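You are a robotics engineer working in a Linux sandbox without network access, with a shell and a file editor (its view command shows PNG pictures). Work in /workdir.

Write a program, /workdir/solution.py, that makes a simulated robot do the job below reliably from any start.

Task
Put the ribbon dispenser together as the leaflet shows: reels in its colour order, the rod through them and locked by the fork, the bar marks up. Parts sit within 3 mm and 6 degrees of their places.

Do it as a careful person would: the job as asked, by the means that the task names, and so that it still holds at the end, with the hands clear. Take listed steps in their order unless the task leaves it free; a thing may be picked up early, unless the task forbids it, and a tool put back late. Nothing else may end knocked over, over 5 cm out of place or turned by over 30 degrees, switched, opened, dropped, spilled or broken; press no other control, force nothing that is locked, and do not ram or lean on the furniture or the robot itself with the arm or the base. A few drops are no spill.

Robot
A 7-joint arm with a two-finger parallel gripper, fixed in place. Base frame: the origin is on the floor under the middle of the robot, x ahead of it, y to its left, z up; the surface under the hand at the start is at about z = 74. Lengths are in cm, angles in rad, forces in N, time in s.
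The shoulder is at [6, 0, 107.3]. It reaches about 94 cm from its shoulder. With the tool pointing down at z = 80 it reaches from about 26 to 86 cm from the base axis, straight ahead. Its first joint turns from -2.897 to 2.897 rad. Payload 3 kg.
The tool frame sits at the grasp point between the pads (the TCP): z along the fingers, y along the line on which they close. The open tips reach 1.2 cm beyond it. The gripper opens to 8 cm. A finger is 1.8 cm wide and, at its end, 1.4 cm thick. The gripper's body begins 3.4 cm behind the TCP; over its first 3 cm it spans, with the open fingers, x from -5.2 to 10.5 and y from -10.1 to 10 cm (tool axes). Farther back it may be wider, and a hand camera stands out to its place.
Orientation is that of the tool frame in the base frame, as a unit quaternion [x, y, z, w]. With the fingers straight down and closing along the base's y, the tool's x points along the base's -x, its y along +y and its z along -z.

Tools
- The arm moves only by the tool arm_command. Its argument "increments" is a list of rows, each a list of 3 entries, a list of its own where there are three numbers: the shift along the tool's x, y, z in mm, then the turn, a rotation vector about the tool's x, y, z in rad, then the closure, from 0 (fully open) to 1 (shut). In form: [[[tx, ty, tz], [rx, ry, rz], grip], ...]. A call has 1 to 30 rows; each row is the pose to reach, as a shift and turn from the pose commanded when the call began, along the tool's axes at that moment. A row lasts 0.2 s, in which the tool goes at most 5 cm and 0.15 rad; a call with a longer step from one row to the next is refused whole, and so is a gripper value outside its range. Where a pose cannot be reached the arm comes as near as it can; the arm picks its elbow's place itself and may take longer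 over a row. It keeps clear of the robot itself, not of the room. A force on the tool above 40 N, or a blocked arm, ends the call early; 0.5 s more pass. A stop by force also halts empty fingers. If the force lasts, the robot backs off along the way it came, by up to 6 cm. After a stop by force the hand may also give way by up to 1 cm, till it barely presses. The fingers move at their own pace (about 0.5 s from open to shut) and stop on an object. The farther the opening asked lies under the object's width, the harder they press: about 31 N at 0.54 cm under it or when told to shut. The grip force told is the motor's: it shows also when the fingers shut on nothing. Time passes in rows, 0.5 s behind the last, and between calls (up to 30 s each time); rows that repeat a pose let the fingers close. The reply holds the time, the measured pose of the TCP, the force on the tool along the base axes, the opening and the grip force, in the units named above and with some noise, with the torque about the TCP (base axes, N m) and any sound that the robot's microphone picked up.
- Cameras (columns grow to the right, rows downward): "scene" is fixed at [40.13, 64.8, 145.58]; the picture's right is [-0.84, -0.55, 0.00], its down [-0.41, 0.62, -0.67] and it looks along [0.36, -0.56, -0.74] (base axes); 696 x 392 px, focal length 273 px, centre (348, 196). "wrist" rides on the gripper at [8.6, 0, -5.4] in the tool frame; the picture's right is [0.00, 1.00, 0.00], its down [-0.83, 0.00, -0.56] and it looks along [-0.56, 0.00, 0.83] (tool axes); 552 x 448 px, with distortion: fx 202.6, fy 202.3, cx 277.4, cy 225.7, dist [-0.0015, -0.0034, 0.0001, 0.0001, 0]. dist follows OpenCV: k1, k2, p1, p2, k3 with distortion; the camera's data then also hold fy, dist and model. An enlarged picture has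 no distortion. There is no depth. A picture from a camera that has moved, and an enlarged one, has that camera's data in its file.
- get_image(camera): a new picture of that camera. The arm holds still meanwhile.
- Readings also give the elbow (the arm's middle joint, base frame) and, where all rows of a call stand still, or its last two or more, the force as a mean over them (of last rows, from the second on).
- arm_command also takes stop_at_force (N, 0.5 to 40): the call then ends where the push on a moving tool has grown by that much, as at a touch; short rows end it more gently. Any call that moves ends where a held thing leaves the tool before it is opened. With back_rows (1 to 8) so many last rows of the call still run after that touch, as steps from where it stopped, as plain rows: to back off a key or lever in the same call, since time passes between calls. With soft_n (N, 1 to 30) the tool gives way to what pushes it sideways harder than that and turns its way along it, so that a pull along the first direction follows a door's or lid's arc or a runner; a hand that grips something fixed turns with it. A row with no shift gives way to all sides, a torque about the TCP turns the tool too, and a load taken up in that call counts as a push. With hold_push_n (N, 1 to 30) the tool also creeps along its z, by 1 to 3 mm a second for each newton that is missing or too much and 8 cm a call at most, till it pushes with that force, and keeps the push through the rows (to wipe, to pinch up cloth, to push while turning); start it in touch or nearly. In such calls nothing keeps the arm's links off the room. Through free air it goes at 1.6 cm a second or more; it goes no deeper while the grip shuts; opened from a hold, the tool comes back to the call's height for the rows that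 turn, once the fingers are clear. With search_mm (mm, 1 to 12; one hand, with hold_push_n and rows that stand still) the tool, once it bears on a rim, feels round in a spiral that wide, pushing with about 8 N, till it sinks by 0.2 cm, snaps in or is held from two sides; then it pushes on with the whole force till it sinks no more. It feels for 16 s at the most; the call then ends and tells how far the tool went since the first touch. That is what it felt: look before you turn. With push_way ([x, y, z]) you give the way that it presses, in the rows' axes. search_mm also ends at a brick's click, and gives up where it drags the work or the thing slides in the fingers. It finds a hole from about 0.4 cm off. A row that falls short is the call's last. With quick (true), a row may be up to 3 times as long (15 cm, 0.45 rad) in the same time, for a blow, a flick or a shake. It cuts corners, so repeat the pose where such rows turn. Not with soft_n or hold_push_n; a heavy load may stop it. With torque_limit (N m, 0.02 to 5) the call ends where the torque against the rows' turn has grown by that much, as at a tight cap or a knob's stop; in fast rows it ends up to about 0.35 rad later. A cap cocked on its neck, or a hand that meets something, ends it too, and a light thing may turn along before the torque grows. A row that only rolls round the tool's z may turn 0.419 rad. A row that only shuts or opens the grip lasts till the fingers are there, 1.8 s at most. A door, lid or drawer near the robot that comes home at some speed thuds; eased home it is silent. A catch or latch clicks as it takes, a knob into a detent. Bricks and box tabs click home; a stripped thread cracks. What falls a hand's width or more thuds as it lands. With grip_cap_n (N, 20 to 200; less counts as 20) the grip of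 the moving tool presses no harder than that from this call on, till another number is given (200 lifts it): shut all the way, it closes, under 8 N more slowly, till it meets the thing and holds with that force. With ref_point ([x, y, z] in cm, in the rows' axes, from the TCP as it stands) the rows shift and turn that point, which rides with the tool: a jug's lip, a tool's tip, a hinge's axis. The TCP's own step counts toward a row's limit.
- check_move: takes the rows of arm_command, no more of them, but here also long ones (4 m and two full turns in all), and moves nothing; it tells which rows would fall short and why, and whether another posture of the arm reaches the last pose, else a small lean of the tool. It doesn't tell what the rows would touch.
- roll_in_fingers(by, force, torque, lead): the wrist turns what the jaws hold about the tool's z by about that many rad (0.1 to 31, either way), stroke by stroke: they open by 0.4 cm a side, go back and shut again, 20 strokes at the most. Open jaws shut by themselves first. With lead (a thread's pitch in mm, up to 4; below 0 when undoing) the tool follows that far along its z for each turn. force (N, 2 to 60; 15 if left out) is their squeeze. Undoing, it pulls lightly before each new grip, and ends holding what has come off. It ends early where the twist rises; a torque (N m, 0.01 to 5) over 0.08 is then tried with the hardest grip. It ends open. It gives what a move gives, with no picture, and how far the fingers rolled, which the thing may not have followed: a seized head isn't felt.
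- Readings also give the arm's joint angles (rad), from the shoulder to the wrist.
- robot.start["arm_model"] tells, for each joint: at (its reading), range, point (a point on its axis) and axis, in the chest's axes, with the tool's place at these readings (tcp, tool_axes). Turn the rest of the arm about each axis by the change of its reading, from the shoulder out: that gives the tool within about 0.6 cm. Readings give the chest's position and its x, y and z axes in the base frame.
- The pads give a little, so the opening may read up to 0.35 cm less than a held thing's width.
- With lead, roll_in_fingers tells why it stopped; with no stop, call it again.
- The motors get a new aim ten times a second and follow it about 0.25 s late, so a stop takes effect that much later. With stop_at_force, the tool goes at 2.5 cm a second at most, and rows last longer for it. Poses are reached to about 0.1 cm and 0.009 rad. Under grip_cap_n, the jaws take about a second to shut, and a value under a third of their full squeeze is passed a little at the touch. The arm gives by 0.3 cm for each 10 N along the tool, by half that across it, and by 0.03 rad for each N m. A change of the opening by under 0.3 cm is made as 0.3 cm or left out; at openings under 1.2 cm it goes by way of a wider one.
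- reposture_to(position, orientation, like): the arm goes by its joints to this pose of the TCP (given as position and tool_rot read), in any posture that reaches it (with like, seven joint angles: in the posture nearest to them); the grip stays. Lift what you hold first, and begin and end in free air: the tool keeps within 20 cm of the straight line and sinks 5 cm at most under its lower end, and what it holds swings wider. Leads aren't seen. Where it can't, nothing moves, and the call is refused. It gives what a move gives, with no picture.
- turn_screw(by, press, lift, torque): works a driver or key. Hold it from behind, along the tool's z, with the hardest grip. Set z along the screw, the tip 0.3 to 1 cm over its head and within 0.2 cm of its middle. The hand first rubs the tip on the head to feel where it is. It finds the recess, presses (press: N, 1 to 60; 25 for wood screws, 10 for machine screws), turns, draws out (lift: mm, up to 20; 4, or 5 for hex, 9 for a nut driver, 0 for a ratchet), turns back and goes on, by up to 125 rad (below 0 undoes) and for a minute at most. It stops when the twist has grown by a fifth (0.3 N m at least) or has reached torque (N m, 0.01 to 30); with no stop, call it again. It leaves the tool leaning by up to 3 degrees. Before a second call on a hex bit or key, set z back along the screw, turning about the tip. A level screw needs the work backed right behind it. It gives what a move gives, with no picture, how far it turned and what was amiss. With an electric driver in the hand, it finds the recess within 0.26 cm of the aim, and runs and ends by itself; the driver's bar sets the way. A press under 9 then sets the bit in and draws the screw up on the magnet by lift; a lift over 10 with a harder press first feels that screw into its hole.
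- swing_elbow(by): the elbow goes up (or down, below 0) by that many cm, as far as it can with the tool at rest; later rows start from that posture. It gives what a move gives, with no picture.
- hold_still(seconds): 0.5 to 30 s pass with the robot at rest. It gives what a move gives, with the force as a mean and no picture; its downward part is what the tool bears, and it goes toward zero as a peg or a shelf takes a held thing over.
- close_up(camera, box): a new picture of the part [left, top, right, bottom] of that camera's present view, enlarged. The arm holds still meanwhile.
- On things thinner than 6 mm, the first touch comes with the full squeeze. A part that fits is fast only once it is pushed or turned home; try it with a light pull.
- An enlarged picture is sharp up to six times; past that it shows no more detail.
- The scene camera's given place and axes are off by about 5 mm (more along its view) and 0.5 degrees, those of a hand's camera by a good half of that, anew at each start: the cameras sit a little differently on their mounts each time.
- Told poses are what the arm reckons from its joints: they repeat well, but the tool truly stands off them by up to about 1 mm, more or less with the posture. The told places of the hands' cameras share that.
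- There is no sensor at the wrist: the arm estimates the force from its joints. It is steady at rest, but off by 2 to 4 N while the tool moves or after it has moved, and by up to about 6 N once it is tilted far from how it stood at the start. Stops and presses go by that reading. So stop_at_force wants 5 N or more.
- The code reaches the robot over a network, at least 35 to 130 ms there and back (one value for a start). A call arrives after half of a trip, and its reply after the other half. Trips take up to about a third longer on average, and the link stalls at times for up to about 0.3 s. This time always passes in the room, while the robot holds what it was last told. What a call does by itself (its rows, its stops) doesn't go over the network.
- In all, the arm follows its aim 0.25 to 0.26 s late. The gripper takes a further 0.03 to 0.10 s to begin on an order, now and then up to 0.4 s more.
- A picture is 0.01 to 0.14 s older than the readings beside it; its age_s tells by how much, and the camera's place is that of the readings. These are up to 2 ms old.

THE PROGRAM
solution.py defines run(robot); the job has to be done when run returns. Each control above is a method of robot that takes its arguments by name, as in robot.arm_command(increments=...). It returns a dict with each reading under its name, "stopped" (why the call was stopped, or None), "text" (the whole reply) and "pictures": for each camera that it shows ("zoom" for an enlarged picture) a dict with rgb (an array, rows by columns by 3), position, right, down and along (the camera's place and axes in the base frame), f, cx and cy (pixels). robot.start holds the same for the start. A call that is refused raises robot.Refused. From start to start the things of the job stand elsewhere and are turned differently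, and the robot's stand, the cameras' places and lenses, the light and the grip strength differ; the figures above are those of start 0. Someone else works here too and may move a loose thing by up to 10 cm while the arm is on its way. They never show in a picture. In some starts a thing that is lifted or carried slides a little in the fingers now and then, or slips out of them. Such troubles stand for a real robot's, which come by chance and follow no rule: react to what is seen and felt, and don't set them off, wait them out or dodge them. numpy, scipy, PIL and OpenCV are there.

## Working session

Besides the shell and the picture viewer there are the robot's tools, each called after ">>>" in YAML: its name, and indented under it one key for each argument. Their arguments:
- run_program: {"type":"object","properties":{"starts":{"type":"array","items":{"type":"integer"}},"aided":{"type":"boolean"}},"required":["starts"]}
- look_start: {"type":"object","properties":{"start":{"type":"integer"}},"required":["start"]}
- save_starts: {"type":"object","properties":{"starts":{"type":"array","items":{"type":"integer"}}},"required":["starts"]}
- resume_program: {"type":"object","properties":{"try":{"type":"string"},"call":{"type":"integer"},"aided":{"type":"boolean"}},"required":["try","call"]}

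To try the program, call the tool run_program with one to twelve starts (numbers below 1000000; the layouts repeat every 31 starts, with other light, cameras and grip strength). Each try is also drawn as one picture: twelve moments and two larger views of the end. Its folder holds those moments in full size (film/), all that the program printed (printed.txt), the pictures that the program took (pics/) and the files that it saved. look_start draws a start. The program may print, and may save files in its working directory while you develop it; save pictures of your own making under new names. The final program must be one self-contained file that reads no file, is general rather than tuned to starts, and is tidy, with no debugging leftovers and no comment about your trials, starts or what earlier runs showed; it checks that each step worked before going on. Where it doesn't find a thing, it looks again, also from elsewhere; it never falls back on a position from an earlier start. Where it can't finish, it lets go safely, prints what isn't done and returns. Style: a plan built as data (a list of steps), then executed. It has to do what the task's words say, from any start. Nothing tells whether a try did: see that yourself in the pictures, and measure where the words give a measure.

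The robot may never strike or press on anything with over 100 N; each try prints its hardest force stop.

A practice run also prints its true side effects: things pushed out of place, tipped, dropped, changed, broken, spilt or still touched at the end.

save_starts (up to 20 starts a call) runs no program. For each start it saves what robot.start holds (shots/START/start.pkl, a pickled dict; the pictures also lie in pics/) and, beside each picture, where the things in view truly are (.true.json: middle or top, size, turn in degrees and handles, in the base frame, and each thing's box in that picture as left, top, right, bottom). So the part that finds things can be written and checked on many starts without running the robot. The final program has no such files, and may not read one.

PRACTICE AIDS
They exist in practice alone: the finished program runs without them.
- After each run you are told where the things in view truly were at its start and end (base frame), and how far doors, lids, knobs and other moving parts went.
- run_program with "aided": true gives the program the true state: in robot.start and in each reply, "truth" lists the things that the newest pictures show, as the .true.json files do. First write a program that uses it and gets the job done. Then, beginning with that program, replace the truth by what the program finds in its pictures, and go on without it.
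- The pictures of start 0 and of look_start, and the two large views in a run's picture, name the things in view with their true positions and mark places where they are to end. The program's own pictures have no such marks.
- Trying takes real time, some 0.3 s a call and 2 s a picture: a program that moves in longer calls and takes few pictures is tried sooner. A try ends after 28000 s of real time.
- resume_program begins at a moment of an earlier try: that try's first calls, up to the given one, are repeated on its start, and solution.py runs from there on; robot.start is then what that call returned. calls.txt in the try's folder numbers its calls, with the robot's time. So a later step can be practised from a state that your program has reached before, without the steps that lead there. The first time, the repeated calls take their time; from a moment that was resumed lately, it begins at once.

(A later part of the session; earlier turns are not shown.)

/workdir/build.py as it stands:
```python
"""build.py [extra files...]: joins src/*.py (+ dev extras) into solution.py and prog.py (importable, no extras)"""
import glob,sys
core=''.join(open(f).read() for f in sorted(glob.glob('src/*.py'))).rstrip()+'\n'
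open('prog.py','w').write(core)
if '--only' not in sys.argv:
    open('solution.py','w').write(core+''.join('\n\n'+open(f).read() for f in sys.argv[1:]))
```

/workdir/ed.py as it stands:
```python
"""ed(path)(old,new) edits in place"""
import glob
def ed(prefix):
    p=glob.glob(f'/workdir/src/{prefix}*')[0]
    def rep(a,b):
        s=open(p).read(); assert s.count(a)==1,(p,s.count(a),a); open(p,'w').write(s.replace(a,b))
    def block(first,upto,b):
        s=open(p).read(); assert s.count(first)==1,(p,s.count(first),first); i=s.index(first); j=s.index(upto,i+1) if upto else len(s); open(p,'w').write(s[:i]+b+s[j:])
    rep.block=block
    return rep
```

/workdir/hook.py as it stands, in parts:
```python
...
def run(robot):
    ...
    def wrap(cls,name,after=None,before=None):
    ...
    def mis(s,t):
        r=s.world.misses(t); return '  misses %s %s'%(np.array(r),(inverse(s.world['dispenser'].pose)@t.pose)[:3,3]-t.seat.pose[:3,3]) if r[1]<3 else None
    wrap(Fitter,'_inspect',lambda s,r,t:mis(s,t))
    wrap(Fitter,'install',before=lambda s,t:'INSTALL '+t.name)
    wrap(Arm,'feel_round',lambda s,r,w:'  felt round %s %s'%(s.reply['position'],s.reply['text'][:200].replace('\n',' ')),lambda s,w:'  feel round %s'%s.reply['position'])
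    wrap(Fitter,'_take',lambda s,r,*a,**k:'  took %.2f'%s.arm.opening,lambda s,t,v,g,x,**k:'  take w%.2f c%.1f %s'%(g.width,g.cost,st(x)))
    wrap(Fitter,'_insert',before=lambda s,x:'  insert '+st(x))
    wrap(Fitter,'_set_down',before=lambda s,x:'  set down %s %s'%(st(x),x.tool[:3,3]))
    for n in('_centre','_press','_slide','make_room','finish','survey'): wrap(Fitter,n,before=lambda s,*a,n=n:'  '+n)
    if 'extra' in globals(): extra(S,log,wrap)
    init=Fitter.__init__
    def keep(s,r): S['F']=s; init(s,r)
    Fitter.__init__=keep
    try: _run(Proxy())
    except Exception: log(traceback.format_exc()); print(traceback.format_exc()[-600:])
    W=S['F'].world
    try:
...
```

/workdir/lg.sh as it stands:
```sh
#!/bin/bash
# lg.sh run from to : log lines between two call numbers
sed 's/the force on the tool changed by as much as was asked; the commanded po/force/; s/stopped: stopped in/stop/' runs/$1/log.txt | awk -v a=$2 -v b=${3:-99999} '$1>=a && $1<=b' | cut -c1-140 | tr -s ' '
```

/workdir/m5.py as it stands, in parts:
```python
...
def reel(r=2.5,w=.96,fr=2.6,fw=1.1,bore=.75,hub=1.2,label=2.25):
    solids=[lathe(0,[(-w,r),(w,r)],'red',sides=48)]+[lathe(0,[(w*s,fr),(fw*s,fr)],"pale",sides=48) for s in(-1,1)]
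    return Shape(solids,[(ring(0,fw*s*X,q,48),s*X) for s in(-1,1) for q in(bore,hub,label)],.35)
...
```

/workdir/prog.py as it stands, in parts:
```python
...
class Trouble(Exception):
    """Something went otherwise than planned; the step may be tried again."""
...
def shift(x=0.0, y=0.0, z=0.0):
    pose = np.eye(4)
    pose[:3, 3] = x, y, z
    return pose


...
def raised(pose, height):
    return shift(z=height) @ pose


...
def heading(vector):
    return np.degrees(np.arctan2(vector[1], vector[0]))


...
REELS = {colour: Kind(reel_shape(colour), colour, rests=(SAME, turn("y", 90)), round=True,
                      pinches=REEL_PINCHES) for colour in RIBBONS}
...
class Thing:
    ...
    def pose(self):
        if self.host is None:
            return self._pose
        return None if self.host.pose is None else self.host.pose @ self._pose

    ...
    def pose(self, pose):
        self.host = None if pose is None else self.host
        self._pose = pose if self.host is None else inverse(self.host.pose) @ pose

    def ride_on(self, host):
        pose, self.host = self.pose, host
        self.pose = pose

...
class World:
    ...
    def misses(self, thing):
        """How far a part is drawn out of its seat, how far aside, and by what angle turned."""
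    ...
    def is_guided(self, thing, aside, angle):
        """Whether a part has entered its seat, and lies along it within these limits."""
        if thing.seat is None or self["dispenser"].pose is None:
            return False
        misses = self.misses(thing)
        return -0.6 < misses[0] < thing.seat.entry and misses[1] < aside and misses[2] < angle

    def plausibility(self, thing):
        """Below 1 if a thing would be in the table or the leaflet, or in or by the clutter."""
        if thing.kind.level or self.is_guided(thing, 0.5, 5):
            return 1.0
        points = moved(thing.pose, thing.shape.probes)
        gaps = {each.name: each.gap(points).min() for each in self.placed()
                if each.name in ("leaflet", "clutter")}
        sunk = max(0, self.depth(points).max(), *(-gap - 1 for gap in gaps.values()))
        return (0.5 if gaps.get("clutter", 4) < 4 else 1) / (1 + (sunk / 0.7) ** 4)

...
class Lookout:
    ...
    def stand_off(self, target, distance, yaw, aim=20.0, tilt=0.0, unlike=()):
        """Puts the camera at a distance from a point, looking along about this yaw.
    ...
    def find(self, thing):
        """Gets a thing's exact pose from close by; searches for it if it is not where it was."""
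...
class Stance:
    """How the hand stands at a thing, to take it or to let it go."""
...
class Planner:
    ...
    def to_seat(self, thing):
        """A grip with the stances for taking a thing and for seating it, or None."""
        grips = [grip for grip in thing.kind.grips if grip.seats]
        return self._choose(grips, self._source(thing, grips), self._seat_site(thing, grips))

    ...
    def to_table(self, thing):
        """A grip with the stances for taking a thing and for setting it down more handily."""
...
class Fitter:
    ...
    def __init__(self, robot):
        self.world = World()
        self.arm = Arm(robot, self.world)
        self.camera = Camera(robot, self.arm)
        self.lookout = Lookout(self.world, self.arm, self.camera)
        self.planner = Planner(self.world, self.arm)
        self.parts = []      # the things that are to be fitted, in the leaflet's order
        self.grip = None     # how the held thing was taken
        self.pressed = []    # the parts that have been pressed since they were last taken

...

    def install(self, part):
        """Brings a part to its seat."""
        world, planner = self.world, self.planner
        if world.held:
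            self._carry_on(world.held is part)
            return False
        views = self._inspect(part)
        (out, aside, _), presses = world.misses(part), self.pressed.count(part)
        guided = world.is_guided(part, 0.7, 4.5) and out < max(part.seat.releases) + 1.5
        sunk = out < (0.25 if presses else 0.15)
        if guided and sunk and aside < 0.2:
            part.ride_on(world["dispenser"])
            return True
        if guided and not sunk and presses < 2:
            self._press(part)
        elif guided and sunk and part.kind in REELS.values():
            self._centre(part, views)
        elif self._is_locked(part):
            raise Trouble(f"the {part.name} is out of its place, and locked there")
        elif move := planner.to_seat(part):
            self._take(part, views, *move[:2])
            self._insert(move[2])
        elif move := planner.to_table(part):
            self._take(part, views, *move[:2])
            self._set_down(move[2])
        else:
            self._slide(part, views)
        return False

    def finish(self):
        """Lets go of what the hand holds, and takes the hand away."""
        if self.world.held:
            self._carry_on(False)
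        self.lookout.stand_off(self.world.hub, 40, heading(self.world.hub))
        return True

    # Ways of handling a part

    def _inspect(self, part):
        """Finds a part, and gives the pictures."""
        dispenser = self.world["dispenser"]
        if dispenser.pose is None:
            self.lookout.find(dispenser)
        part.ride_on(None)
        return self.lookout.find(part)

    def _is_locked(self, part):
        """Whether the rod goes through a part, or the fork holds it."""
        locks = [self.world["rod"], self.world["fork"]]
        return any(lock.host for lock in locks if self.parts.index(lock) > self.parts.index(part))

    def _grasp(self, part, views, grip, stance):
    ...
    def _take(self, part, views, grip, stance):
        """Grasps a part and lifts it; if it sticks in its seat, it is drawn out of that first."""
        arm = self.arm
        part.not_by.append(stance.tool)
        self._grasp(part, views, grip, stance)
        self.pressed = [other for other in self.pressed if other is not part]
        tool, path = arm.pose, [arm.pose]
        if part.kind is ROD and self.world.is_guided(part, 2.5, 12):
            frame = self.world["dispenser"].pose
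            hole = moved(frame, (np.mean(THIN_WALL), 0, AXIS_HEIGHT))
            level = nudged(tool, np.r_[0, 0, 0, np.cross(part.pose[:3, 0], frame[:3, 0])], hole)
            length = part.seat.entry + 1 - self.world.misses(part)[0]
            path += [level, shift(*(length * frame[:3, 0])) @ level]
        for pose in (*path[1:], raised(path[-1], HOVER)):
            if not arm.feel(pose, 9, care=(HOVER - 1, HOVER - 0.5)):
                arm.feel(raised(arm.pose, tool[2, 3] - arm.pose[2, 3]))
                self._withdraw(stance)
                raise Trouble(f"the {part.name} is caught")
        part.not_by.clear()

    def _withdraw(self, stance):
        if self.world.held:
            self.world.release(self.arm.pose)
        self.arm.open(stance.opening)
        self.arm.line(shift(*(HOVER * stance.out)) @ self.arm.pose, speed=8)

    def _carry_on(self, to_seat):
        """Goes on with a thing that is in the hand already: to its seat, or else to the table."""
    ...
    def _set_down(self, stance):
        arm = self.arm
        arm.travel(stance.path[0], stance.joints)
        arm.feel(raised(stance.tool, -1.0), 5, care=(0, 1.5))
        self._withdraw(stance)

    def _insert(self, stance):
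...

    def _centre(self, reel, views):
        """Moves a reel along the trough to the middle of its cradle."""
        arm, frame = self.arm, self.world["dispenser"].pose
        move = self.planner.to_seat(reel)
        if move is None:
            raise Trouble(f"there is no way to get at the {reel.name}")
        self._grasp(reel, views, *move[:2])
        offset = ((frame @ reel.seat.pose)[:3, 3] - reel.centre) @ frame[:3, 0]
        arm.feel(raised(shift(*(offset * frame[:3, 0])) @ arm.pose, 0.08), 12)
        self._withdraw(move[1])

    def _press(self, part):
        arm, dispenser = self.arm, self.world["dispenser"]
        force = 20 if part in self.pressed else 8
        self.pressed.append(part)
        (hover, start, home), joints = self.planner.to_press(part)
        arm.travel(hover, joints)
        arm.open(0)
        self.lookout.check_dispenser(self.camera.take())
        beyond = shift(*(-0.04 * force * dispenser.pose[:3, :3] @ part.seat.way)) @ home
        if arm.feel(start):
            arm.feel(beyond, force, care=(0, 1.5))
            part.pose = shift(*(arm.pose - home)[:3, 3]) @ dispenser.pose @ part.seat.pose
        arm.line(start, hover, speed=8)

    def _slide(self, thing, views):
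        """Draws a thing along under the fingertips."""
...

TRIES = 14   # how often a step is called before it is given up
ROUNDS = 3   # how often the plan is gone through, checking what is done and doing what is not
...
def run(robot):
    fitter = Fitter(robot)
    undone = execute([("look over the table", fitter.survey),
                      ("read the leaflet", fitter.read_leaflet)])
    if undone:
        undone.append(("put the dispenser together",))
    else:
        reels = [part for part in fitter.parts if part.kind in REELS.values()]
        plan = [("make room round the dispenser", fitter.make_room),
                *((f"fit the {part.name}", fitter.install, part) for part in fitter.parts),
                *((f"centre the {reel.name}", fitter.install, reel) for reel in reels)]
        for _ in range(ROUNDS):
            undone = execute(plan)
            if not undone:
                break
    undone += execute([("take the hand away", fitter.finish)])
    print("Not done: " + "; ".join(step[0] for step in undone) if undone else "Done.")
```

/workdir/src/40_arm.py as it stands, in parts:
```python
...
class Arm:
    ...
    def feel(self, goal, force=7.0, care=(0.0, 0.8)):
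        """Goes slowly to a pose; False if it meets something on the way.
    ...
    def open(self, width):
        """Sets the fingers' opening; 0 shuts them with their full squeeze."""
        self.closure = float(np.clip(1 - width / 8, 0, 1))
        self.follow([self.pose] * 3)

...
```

```bash
cd /workdir && ./lg.sh 016_start13 330 420; echo; ./lg.sh 016_start16 280 362 | grep -v INSTALL;  echo; ./lg.sh 016_start14 295 345 | grep -v INSTALL
```

```text
 331 604 confirm [ 70.6 -48.23 74.76] err[ 0.1 -0.03 -0.04] q0.49(e0.75)
 332 607 stop row 14: force [70.09, -47.95, 76.62] [-0.3, 2.4, 1.4]
 334 614 INSTALL fork
 341 623 find fork [ 61.94 -48.33 74.62] err[0.14 0.07 0.12] q0.51(e0.73)/1 [337, 341]
 341 623 _slide
 346 635 confirm [ 61.92 -48.33 74.62] err[0.12 0.07 0.12] q0.39(e0.68)
 347 639 stop row 13: force [62.64, -48.57, 76.88] [0.3, 2.2, 2.7]
 349 644 INSTALL fork
 354 650 not located bar q0.04(e0.40)/4 in [352, 354]
 358 659 find fork [ 60.21 -46.59 74.67] err[0.11 0.01 0.07] q0.34(e0.61)/3 [356, 358]
 358 659 take w2.40 c2.0 -50/-0 r0.14
 364 670 confirm [ 60.16 -46.63 74.67] err[ 0.06 -0.03 0.07] q0.70(e0.84)
 366 674 stop row 13: force [58.81, -45.43, 75.92] [0.9, 1.7, 0.1]
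 368 677 !! _take the fingers didn't close on the fork
 368 677 INSTALL fork
 376 688 find fork [ 60.21 -46.61 74.67] err[ 0.11 -0.01 0.07] q0.33(e0.60)/1 [374, 376]
 376 688 take w2.40 c2.0 -50/-0 r0.14
 382 699 confirm [ 60.17 -46.62 74.67] err[ 0.07 -0.02 0.07] q0.69(e0.83)
 386 707 took 2.30
 386 707 set down -50/0 r0.22 [ 42.84 -32.46 75.72]
 389 714 stop row 13: force [42.8, -32.51, 75.67] [-0.4, 2.1, 3.1]
 391 717 INSTALL fork
 397 724 find fork [ 41.95 -34.02 74.67] err[ 0.15 -0.02 0.07] q0.33(e0.60)/1 [395, 397]
 397 724 take w2.40 c0.8 30/-0 r0.10
 400 732 confirm [ 41.93 -34.02 74.67] err[ 0.13 -0.02 0.07] q0.38(e0.69)
 404 740 took 2.30
 404 740 insert -60/0 r0.45
 408 746 grip [ 0.11 0. -0.05] [ 0.1 0.6 -0. ] q0.42(e0.66) [0.04 0.06 0.29]
 408 746 disp [61.32 -4.98 74.04] yaw -60.40 q0.18(e0.45)
 410 748 grip [-0.02 0. -0.01] [ 0.1 -0.2 -0.1] q0.64(e0.84) [0.08 0.11 0.18]
 412 750 stop row 4: forces [56.09, 3.98, 85.29] [-0.2, 1.2, 2.7]
 412 750 feel round [56.09, 3.98, 85.29]
 413 757 stop row 3: it sank and bears again, or is held from two sides; the commanded pose i [55.99, 4.17, 81.86] [0.4, 2.2, 3.5]
 413 757 felt round [55.99, 4.17, 81.86] time_s: 757.3 position: [55.99, 4.17, 81.86] tool_rot: [0.743, -0.434, 0.442, 0.253] ft_force: 
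 415 760 INSTALL fork

 284 520 find blue reel [52.79 13.47 78.04] err[0.19 0.07 0.04] q0.21(e0.49)/4 [282, 284]
 284 520 misses [0.06 0.05 0.64] [-0.05 -0.02 0.06]
 288 527 find rod [ 64.85 -19.37 76.58] err[ 0.15 -0.17 -0.22] q0.16(e0.46)/3 [286, 288]
 288 527 take w0.86 c0.0 -2/0 r0.57
 291 533 !! confirm the rod is no longer where it was
 296 540 find rod [ 64.82 -19.29 76.66] err[ 0.12 -0.09 -0.14] q0.36(e0.60)/1 [294, 296]
 296 540 take w0.86 c0.0 -1/-0 r0.38
 299 545 confirm [ 64.72 -19.21 76.88] err[ 0.02 -0.01 0.08] q0.40(e0.65)
 303 554 took 0.75
 303 554 insert -0/0 r0.47
 305 558 grip [-0.33 -0.01 0.14] [-0. -0.4 -0.1] q0.19(e0.75) [-0.17 0.3 0.01]
 305 558 disp [56.96 8.24 73.95] yaw 128.99 q0.01(e0.24)
 307 564 grip [-0.4 -0.02 0.19] [-0. -0.5 -0.2] q0.35(e0.75) [-0.25 0.37 -0.1 ]
 317 582 find rod [52.18 14.24 77.96] err[ 0.18 -0.06 -0.04] q0.40(e0.65)/6 [315, 317]
 317 582 misses [7.27 0.01 0.06] [ 7.27 0. -0.01]
 317 582 _press
 320 590 disp [57.05 8.35 73.95] yaw 129.09 q0.02(e0.27)
 322 599 stop row 22: force [48.63, 18.48, 77.95] [-2.9, 0.5, 0.0]
 328 609 find rod [56.72 8.57 77.97] err[ 0.22 -0.13 -0.03] q0.26(e0.52)/3 [326, 328]
 328 609 misses [0. 0.01 0.04] [ 0. -0. -0.]
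 336 624 find fork [ 66.63 -18.86 75.17] err[ 0.13 -0.06 -0.03] q0.40(e0.65)/2 [334, 336]
 336 624 take w2.40 c1.1 20/-5 r0.12
 339 632 confirm [ 66.59 -18.85 75.2 ] err[ 0.09 -0.05 0. ] q0.35(e0.66)
 343 640 took 2.31
 343 640 insert -70/-0 r0.45
 348 648 grip [-0.03 0.03 0.04] [-0.4 -1.3 0.2] q0.30(e0.60) [-0.01 0.08 -0.02]
 348 648 disp [56.81 8.14 73.95] yaw 128.40 q0.01(e0.20)
 350 650 !! check_grip the fork doesn't lie in the hand as it should
 350 650 insert -71/0 r0.42
 352 652 grip [-0.26 0.02 0.08] [-0.1 -1. 0. ] q0.27(e0.60) [-0.03 0.09 -0.31]
 352 652 disp [56.78 8.11 73.95] yaw 128.41 q0.01(e0.23)
 354 654 grip [-0.4 0.02 0.19] [-0.6 2. 0.1] q0.18(e0.50) [-0.02 0.11 -0.49]
 356 657 stop row 7: forces [63.52, -0.13, 85.07] [0.4, -0.1, 0.6]
 356 657 feel round [63.52, -0.13, 85.07]
 357 664 stop row 3: it sank and bears again, or is held from two sides; the commanded pose i [63.41, 0.02, 81.69] [1.7, 0.4, 0.1]
 357 664 felt round [63.41, 0.02, 81.69] time_s: 664.1 position: [63.41, 0.02, 81.69] tool_rot: [0.348, 0.745, 0.241, -0.516] ft_force: 

 295 521 disp [43.61 49.59 74.03] yaw -171.61 q0.51(e0.72)
 297 527 stop row 14: force [30.51, 47.67, 77.99] [-1.3, -0.3, 0.7]
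 303 537 find rod [43.1 49.59 78.04] err[0.1 0.09 0.04] q0.38(e0.67)/1 [301, 303]
 303 537 misses [0.01 0.01 0.06] [ 0.01 -0.01 -0. ]
 308 546 find fork [75.5 31.33 76.19] err[0. 0.13 0.09] q0.28(e0.61)/2 [305, 308]
 308 546 take w2.40 c0.4 -1/2 r0.15
 312 559 !! confirm the fork is no longer where it was
 325 584 find fork [73.41 27.73 75.21] err[0.01 0.03 0.01] q0.47(e0.72)/2 [323, 325]
 325 584 _slide
 328 592 confirm [73.41 27.72 75.21] err[0.01 0.02 0.01] q0.61(e0.83)
 329 596 stop row 14: force [73.89, 27.96, 77.32] [-0.1, 1.0, 1.1]
 344 622 find fork [70.77 20.31 74.76] err[-0.03 0.11 -0.04] q0.45(e0.69)/2 [339, 344]
 344 622 _slide
```

```bash
cd /workdir && sed -n '/^PLATE_TOP\|^THIN_WALL\|^[A-Z_, ]* = /p' src/20_shapes.py; grep -n "def dispenser_shape" -A26 src/20_shapes.py; grep -n "def hand_shape" -A24 src/20_shapes.py; for s in 5 8; do grep -E "n disp|find disp|  disp " runs/016_start$s/log.txt | cut -c1-100 | tr -s ' ' | awk '{k=$4 $5; if (substr(k,1,3)!=p) print; p=substr(k,1,3)}' | head; done
```

```text
X, Y, Z = np.eye(3)
RIBBONS = ("red", "pink", "yellow", "green", "blue", "purple")
COLOURS = ("wood", "walnut", "slate", "pale", "grey", "black", "ink") + RIBBONS
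AXIS_HEIGHT, WALL_TOP, PLATE_TOP = 4.02, 6.4, 1.4
THIN_WALL, THICK_WALL, FORK_SLOT = (8.3, 9.3), (-10.38, -8.3), (-9.65, -9.15)
REEL_PLACES, DIVIDER_PLACES = (-6.8, -3.4, 0.0, 3.4, 6.8), (-5.1, -1.7, 1.7, 5.1)
PEG_X, PEG_Y = 7.0, -5.6
BOARD_SLOTS = [shift(x, 4.2, 2.8) for x in (-10.5, -7, -3.5, 0)]   # where it holds dividers
PAGE = turn("x", 60)
PLAN_VIEW = PAGE @ shift(14.95, 7.1, 0) @ np.diag([0.395, 0.395, 0, 1])
BODY = Solid(np.vstack([rectangle(x, 10.1, z) for x, z in ((1.3, -3.4), (2, -4.2), (3, -15))]))
FITTINGS = [box((-5.2, -2), 1.65, (-8.1, -4.5)),
FINGER_POINTS = surface_points(finger_solids(0.0)[1::2], 0.55)
PALM_POINTS = np.vstack([surface_points([BODY], 1.8), surface_points(FITTINGS, 1.0)])
159:def dispenser_shape():
160-    solids = [box((-10.75, 9.5), (-6.73, 4.6), (0, PLATE_TOP), "walnut", crisp=False)]
161-    solids += [box(wall, 4, (PLATE_TOP, WALL_TOP), "walnut") for wall in (THIN_WALL, THICK_WALL)]
162-    cradle = np.array([(0.8, PLATE_TOP), (2.35, 2.48), (2.9, 2.48), (2.9, PLATE_TOP)])
163-    for side in (-1, 1):
164-        solids.append(box(8.3, (3.43 * side, 4 * side), (PLATE_TOP, 3.15), "walnut"))
165-        solids.append(lathe(2, [(PLATE_TOP, 0.27), (2.25, 0.27), (2.4, 0.16)], "walnut",
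166-                            (PEG_X * side, PEG_Y, 0), 12))
167-        for x in REEL_PLACES:
168-            left, right = (np.sign(end) * 8.3 if abs(end) > 8 else end
169-                           for end in (x - 1.45, x + 1.45))
170-            rib = [(left, PLATE_TOP), (left, 2.85), (left + 0.2, 3.1), (right - 0.2, 3.1),
171-                   (right, 2.85), (right, PLATE_TOP)]
172-            solids.append(prism(0, (left, right), cradle * (side, 1), "walnut"))
173-            solids.append(prism(1, (2.9 * side, 3.43 * side), rib, "walnut"))
174-    holes = [(THIN_WALL[1], 0.75, X), (THIN_WALL[0], 0.51, -X),
175-             (THICK_WALL[1], 0.85, X), (THICK_WALL[0], 0.53, -X)]
176-    marks = [(ring(0, (x, 0, AXIS_HEIGHT), radius, 16), way) for x, radius, way in holes]
177-    return Shape(solids, marks + [(rectangle(FORK_SLOT, 1.25, WALL_TOP), Z)], 0.4)
178-
179-
180-def reel_shape(colour):
181-    bore, hub, label = 0.78, 1.3, 2.2
182-
183-    def paint(points, colours):
184-        radius = np.hypot(points[:, 1], points[:, 2])
185-        face = np.abs(points[:, 0]) > 1.09
284:def hand_shape(opening):
285-    return Shape([*finger_solids(opening), BODY, *FITTINGS])
286-
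287-
288-def hand_probes(opening):
289-    """Small balls that cover the hand, in the tool frame: their centres and radii."""
290-    finger = FINGER_POINTS + Y * opening / 2
291-    radii = np.r_[np.zeros(2 * len(finger)), np.full(len(PALM_POINTS), 0.2)]
292-    return np.vstack([finger, finger * (1, -1, 1), PALM_POINTS]), radii
293-
294-
 10 19 find dispenser [39.31 48.05 77.18] err[ 0.51 0.15 -0.02] q0.23(e0.49)/1 [8, 10]
 51 139 disp [42.23 50.92 73.93] yaw -121.69 q0.43(e0.66)
 12 23 find dispenser [55.8 5.84 77.2 ] err[ 0.2 -0.06 -0. ] q0.14(e0.39)/1 [10, 12]
 55 132 disp [51.93 8.21 74. ] yaw -18.29 q0.47(e0.69)
```

```bash
cd /workdir && ./lg.sh 016_start5 0 56; ./lg.sh 016_start8 0 60; ./lg.sh 016_start2 0 60
```

```text
 0 0 survey
 6 7 stock, missing []
 10 19 find dispenser [39.31 48.05 77.18] err[ 0.51 0.15 -0.02] q0.23(e0.49)/1 [8, 10]
 18 32 calibrated [-0.1 -0.27 -0.32 -0.23 -0.22 -0.01] table 73.93
 18 32 stock, missing []
 21 60 order ['red', 'pink', 'yellow', 'green', 'blue']
 21 60 make_room
 25 69 find dispenser [38.94 47.85 77.13] err[ 0.14 -0.05 -0.07] q0.36(e0.61)/1 [23, 25]
 28 98 confirm [38.98 47.82 77.13] err[ 0.18 -0.08 -0.07] q0.51(e0.73)
 38 114 find dispenser [41.59 52.03 77.13] err[ 0.09 -0.07 -0.07] q0.42(e0.65)/1 [36, 38]
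 38 114 make_room
 38 114 INSTALL divider 1
 42 120 find divider 1 [66.29 47.78 76.73] err[ 0.09 -0.02 -0.07] q0.41(e0.64)/1 [40, 42]
 42 120 take w6.70 c0.0 0/0 r0.65
 45 124 confirm [66.31 47.8 76.69] err[ 0.11 -0. -0.11] q0.71(e0.89)
 49 132 took 6.73
 49 132 insert 0/-0 r0.45
 51 139 grip [-0.05 -0.04 -0.19] [ 3.2 0.8 -0.8] q0.62(e0.82) [ 0.08 -0.05 -0.09]
 51 139 disp [42.23 50.92 73.93] yaw -121.69 q0.43(e0.66)
 53 141 grip [-0.04 -0.02 -0.14] [ 2.8 0.6 -0.3] q0.43(e0.70) [ 0.08 -0.13 -0.17]
 0 0 survey
 8 10 stock, missing []
 12 23 find dispenser [55.8 5.84 77.2 ] err[ 0.2 -0.06 -0. ] q0.14(e0.39)/1 [10, 12]
 20 36 calibrated [ 0.11 0.02 0.74 -0.03 -0.41 0.18] table 74.00
 20 36 stock, missing []
 23 71 order ['red', 'pink', 'yellow', 'green', 'blue']
 23 71 make_room
 27 78 find dispenser [55.6 5.95 77.21] err[-0. 0.05 0.01] q0.25(e0.51)/4 [25, 27]
 30 90 confirm [55.58 5.95 77.21] err[-0.02 0.05 0.01] q0.48(e0.74)
 40 106 find dispenser [50.99 7.39 77.2 ] err[-0.01 0.09 0. ] q0.46(e0.68)/1 [38, 40]
 40 106 make_room
 40 106 INSTALL divider 1
 45 114 find divider 1 [ 75.73 -12.98 76.76] err[ 0.03 0.02 -0.04] q0.46(e0.68)/1 [43, 45]
 45 114 take w6.70 c0.0 -0/0 r0.65
 48 120 confirm [ 75.74 -12.97 76.75] err[ 0.04 0.03 -0.05] q0.67(e0.85)
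 52 128 took 6.61
 52 128 insert -0/-0 r0.45
 55 132 grip [-0.05 -0.02 0.01] [-0.1 0.7 0.2] q0.72(e0.89) [ 0.01 -0.04 -0.02]
 55 132 disp [51.93 8.21 74. ] yaw -18.29 q0.47(e0.69)
 57 134 grip [-0.03 -0.02 -0.01] [-0. 0.4 0.3] q0.46(e0.73) [ 0.05 -0.02 -0.06]
 0 0 survey
 8 10 stock, missing []
 12 24 find dispenser [48.16 46.45 77.2 ] err[ 0.16 -0.05 0. ] q0.14(e0.38)/1 [10, 12]
 20 37 calibrated [ 0.03 -0.09 0.01 0.32 -0.02 0.14] table 74.00
 20 37 stock, missing []
 23 72 order ['red', 'pink', 'yellow', 'green', 'blue']
 23 72 make_room
 27 78 find dispenser [47.97 46.55 77.2 ] err[-0.03 0.05 0. ] q0.21(e0.52)/4 [25, 27]
 30 109 confirm [47.94 46.55 77.2 ] err[-0.06 0.05 0. ] q0.32(e0.61)
 40 128 find dispenser [40.78 39.39 77.2 ] err[-0.02 -0.01 0. ] q0.30(e0.55)/2 [38, 40]
 40 128 make_room
 40 128 INSTALL divider 1
 45 138 find divider 1 [72.23 39.69 76.86] err[ 0.03 -0.01 0.06] q0.31(e0.55)/2 [43, 45]
 45 138 take w6.70 c0.0 0/-0 r0.65
 48 144 confirm [72.23 39.71 76.82] err[0.03 0.01 0.02] q0.72(e0.88)
 52 152 took 6.63
 52 152 insert -0/0 r0.45
 55 156 grip [-0.03 -0. -0.01] [-0.4 1.7 -0.3] q0.37(e0.65) [-0.03 0.06 0.04]
 55 156 disp [40.79 40.62 74.01] yaw 29.90 q0.18(e0.44)
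 57 159 grip [-0.02 -0.01 -0.02] [-0.1 1.1 -0.6] q0.52(e0.75) [-0.03 0.03 0. ]
```

```bash
cd /workdir && python3 - <<'E'
from ed import ed
r=ed('90')
r.block('    def install(self, part):','    # Ways of handling a part','''    def install(self, part):
        """Brings a part to its seat."""
        world, planner = self.world, self.planner
        if part.host and self._is_locked(part):
            return True
        if world.held:
            self._carry_on(world.held is part)
            return False
        views = self._inspect(part)
        (out, aside, _), presses = world.misses(part), self.pushed.count(part)
        guided = world.is_guided(part, 0.7, 4.5) and out < max(part.seat.releases) + 1.5
        sunk = out < (0.25 if presses else 0.15)
        if guided and sunk and (aside < 0.2 or part.kind in REELS.values()):
            part.ride_on(world["dispenser"])
            return True
        if guided and not sunk and presses < 2:
            self._press(part)
        elif self._is_locked(part):
            raise Trouble(f"the {part.name} is out of its place, and locked there")
        elif move := planner.to_seat(part):
            self._take(part, views, *move[:2])
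            self._insert(move[2])
        elif move := planner.to_table(part):
            self._take(part, views, *move[:2])
            self._set_down(move[2])
        else:
            self._slide(part, views)
        return False

    def centre(self, reel):
        """Moves a reel along the rod to the middle of its cradle."""
        arm, dispenser = self.arm, self.world["dispenser"]
        views = self._inspect(reel)
        if not self.world.is_guided(reel, 0.8, 6) or self.world.misses(reel)[0] > 0.4:
            raise Trouble(f"the {reel.name} is not on the rod")
        axis = dispenser.pose[:3, 0]
        offset = ((dispenser.pose @ reel.seat.pose)[:3, 3] - reel.centre) @ axis
        if abs(offset) < min(0.15 + 0.03 * self.pushed.count(reel), 0.27):
            reel.ride_on(dispenser)
            return True
        self.pushed.append(reel)
        move = self.planner.to_seat(reel)
        if move is None:
            raise Trouble(f"there is no way to get at the {reel.name}")
        self._grasp(reel, views, *move[:2])
        middle = shift(*(((dispenser.pose @ reel.seat.pose)[:3, 3] - reel.centre) @ axis * axis))
        arm.feel(raised(middle @ arm.pose, 0.08), 12)
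        self._withdraw(move[1])
        return False

    def finish(self):
        """Lets go of what the hand holds, and takes the hand away."""
        arm, world = self.arm, self.world
        if world.held:
            with suppress(Trouble):
                self._carry_on(False)
        if world.held:
            arm.feel(raised(arm.pose, world.table_top - arm.pose[2, 3]), 5)
            self._withdraw(Stance([], arm.opening + 1, Z, 0))
        if world.hub is not None:
            self.lookout.stand_off(world.hub, 40, heading(world.hub))
        return True

''')
r.block('    def _centre(self, reel, views):','    def _press(self, part):','')
r("""        part.ride_on(None)
        return self.lookout.find(part)
""","""        part.ride_on(None)
        views = self.lookout.find(part)
        if dispenser.pose is None:
            raise Trouble("the dispenser is no longer where it was")
        return views
""")
r("self.pressed = []    # the parts that have been pressed since they were last taken","self.pushed = []     # a part for each time it was pushed since it was last taken")
r("self.pressed = [other for other in self.pressed if other is not part]","self.pushed = [other for other in self.pushed if other is not part]")
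r("""        force = 20 if part in self.pressed else 8
        self.pressed.append(part)""","""        force = 20 if part in self.pushed else 8
        self.pushed.append(part)""")
r('fitter.install, reel) for reel in reels)]','fitter.centre, reel) for reel in reels)]')
r("TRIES = 14 ","TRIES = 20 ")
r=ed('30')
r('''        """Below 1 if a thing would be in the table or the leaflet, or in or by the clutter."""
        if thing.kind.level or self.is_guided(thing, 0.5, 5):
            return 1.0
''','''        """Over 1 for a part in its seat; under 1 in the table or leaflet, or by the clutter."""
        if thing.kind.level:
            return 1.0
        if self.is_guided(thing, 0.5, 5):
            return 1.8
''')
s=open('hook.py').read()
s=s.replace("for n in('_centre','_press'","wrap(Fitter,'centre',before=lambda s,t:'CENTRE '+t.name)\n    for n in('_press'")
open('hook.py','w').write(s)
E
python3 build.py hook.py; grep -n "pressed" src/*.py; cat src/50_view.py | sed -n 1,150p
```

```text
src/80_plan.py:14:    releases: tuple = (0.0,)   # so far out it may be let go, to be pressed home afterwards
# --------------------------------------------------------------------------------- pictures

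MOUNT = shift(8.6, 0, -5.4) @ turn("y", -34.22) @ turn("z", 90)   # the camera in the tool frame
WOOD_RGB = np.array([197.0, 158.0, 110.0])   # pictures are balanced so that the table looks so
UNKNOWN, UNSEEN = len(COLOURS), len(COLOURS) + 1

# colour: ranges of hue, saturation and value in a balanced picture
COLOUR_RULES = (
    ("pale", (0, 360), (0, 0.21), (95, 999)),
    ("black", (0, 360), (0, 0.36), (0, 62)),
    ("grey", (0, 360), (0, 0.25), (56, 95)),
    ("slate", (192, 228), (0.085, 0.27), (48, 200)),
    ("wood", (27, 38), (0.28, 0.6), (115, 999)),
    ("walnut", (12, 29), (0.26, 0.9), (15, 135)),
    ("yellow", (38, 58), (0.5, 1), (55, 999)),
    ("yellow", (41, 60), (0.25, 1), (55, 999)),
    ("green", (72, 140), (0.22, 1), (35, 999)),
    ("blue", (210, 242), (0.28, 1), (35, 999)),
    ("purple", (255, 312), (0.24, 1), (35, 999)),
    ("red", (350, 371), (0.42, 1), (40, 999)),
    ("pink", (322, 358), (0.22, 0.57), (60, 999)),
)


def hue_saturation_value(rgb):
    return np.moveaxis(cv2.cvtColor(np.float32(rgb), cv2.COLOR_RGB2HSV), -1, 0)


def name_colours(rgb):
    """The index in COLOURS of each pixel of a balanced picture."""
    hue, saturation, value = hue_saturation_value(rgb)
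    labels = np.full(hue.shape, UNKNOWN, np.uint8)
    for name, (first, last), (dull, vivid), (dark, bright) in COLOUR_RULES:
        labels[((hue - first) % 360 <= last - first) & (saturation >= dull) & (saturation <= vivid)
               & (value >= dark) & (value <= bright)] = COLOURS.index(name)
    return labels


def table_colour(rgb):
    """The colour of the wooden table top in a picture, or None if too little of it shows."""
    pixels = cv2.blur(rgb, (3, 3))[::3, ::3]
    hue, saturation, value = hue_saturation_value(pixels)
    wood = (hue > 21) & (hue < 48) & (saturation > 0.38) & (saturation < 0.7) & (value > 70)
    if wood.mean() < 0.03:
        return None
    return np.median(pixels[wood & (value > 0.75 * np.percentile(value[wood], 85))], axis=0)


def fill_hull(image, pixels, value):
    return cv2.fillConvexPoly(image, cv2.convexHull(np.int32(np.round(pixels))), value)


class View:
    """A picture from the wrist camera, free of distortion, and where it was taken from."""

    def __init__(self, picture, camera, opening, load=()):
        self.picture, self.camera, self.opening = picture, camera, opening
        self.load = load    # the corners of what the hand holds, solid by solid, in the tool frame
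        self.f, self.middle = picture["f"], np.array([picture["cx"], picture["cy"]]) - 0.5
        axes = np.c_[picture["right"], picture["down"], picture["along"]]
        self.told = make_pose(picture["position"], Rotation.from_matrix(axes).as_matrix())
        self.rgb = np.ascontiguousarray(picture["rgb"])
        if "dist" in picture:
            lens, ideal = (np.c_[np.diag([self.f, fy, 1])[:, :2], np.r_[self.middle, 1]]
                           for fy in (picture["fy"], self.f))
            maps = cv2.initUndistortRectifyMap(lens, np.array(picture["dist"], float), None, ideal,
                                               self.rgb.shape[1::-1], cv2.CV_32F)
            self.rgb = cv2.remap(self.rgb, *maps, cv2.INTER_CUBIC, borderMode=cv2.BORDER_REPLICATE)
        self.size = np.array(self.rgb.shape[1::-1])

    @property
    def eye(self):
        return shift(*-self.camera.offset) @ self.told @ self.camera.error

    @property
    def tool(self):
        return shift(*-self.camera.offset) @ self.told @ inverse(MOUNT)

    def project(self, points):
        """The pixels of some points, and their depths."""
        local = moved(inverse(self.eye), points)
        depth = np.maximum(local[..., 2], 0.5)
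        return self.middle + self.f * local[..., :2] / depth[..., None], depth

    def cover(self, mask, corners, value):
        """Paints what a convex solid covers of the picture, as far as it lies ahead."""
        depths = moved(inverse(self.eye), corners)[:, 2] - 1
        ahead, behind = corners[depths > 0, None], corners[depths <= 0]
        parts = depths[depths > 0, None] / (depths[depths > 0, None] - depths[depths <= 0])
        cut = (ahead + parts[..., None] * (behind - ahead)).reshape(-1, 3)
        if len(ahead):
            fill_hull(mask, self.project(np.vstack([ahead[:, 0], cut]))[0], value)

    @cached_property
    def rays(self):
        """Each pixel's ray in the camera's frame, of unit depth."""
        pixels = np.dstack(np.meshgrid(*map(np.arange, self.size)))
        return np.insert((pixels - self.middle) / self.f, 2, 1, axis=2)

    def ground(self, height):
        """Where each pixel's ray meets a level plane."""
        rays = self.rays @ self.eye[:3, :3].T
        return self.eye[:3, 3] + rays * (height - self.eye[2, 3]) / rays[..., 2:].clip(None, -0.01)

    def depths(self, thing):
        """The depth at which each pixel's ray meets a thing."""
        depths, eye = np.full(self.rgb.shape[:2], np.inf), inverse(thing.pose) @ self.eye
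        for solid in thing.shape.solids:
            mask = np.zeros(depths.shape, np.uint8)
            self.cover(mask, moved(thing.pose, solid.corners), 1)
            pixels, heights = np.nonzero(mask), solid.planes @ eye[:, 3]
            slopes = self.rays[pixels] @ (solid.planes[heights > 0, :3] @ eye[:3, :3]).T
            entries = (heights[heights > 0] / -slopes.clip(None, -1e-6)).max(1, initial=0)
            depths[pixels] = np.minimum(depths[pixels], entries)
        return depths

    def at(self, image, pixels, outside):
        column, row = np.moveaxis(np.round(pixels).astype(int), -1, 0)
        inside = (column >= 0) & (row >= 0) & (column < self.size[0]) & (row < self.size[1])
        return np.where(inside, image[row * inside, column * inside], outside)

    @cached_property
    def open_pixels(self):
        """Where neither the hand nor its load is in the picture."""
        mask = np.ones(self.rgb.shape[:2], np.uint8)
        hand = [solid.corners for solid in (*finger_solids(self.opening), BODY)]
        for corners in (*hand, *self.load):
            self.cover(mask, moved(self.tool, corners), 0)
        reach = 2 * int(self.f * self.camera.doubt / 9) + 1
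        return cv2.erode(mask, np.ones((reach, reach), np.uint8)) > 0

    @cached_property
    def labels(self):
        wood, cast = table_colour(self.rgb), self.camera.wood
        brightness = 1.0 if wood is None else wood[:2].sum() / cast[:2].sum()
        balanced = cv2.GaussianBlur(np.float32(self.rgb), (0, 0), 0.6) * WOOD_RGB / cast / brightness
        return np.where(self.open_pixels, name_colours(balanced), UNSEEN).astype(np.uint8)

    @cached_property
    def tones(self):
        return cv2.GaussianBlur(np.sqrt(np.float32(self.rgb) / 255), (0, 0), 0.7)

    def with_load(self):
        """The same picture, with what the hand holds left in it."""
        return View(self.picture, self.camera, self.opening)

    def colours_at(self, points):
        return self.at(self.labels, self.project(points)[0], UNSEEN)
```

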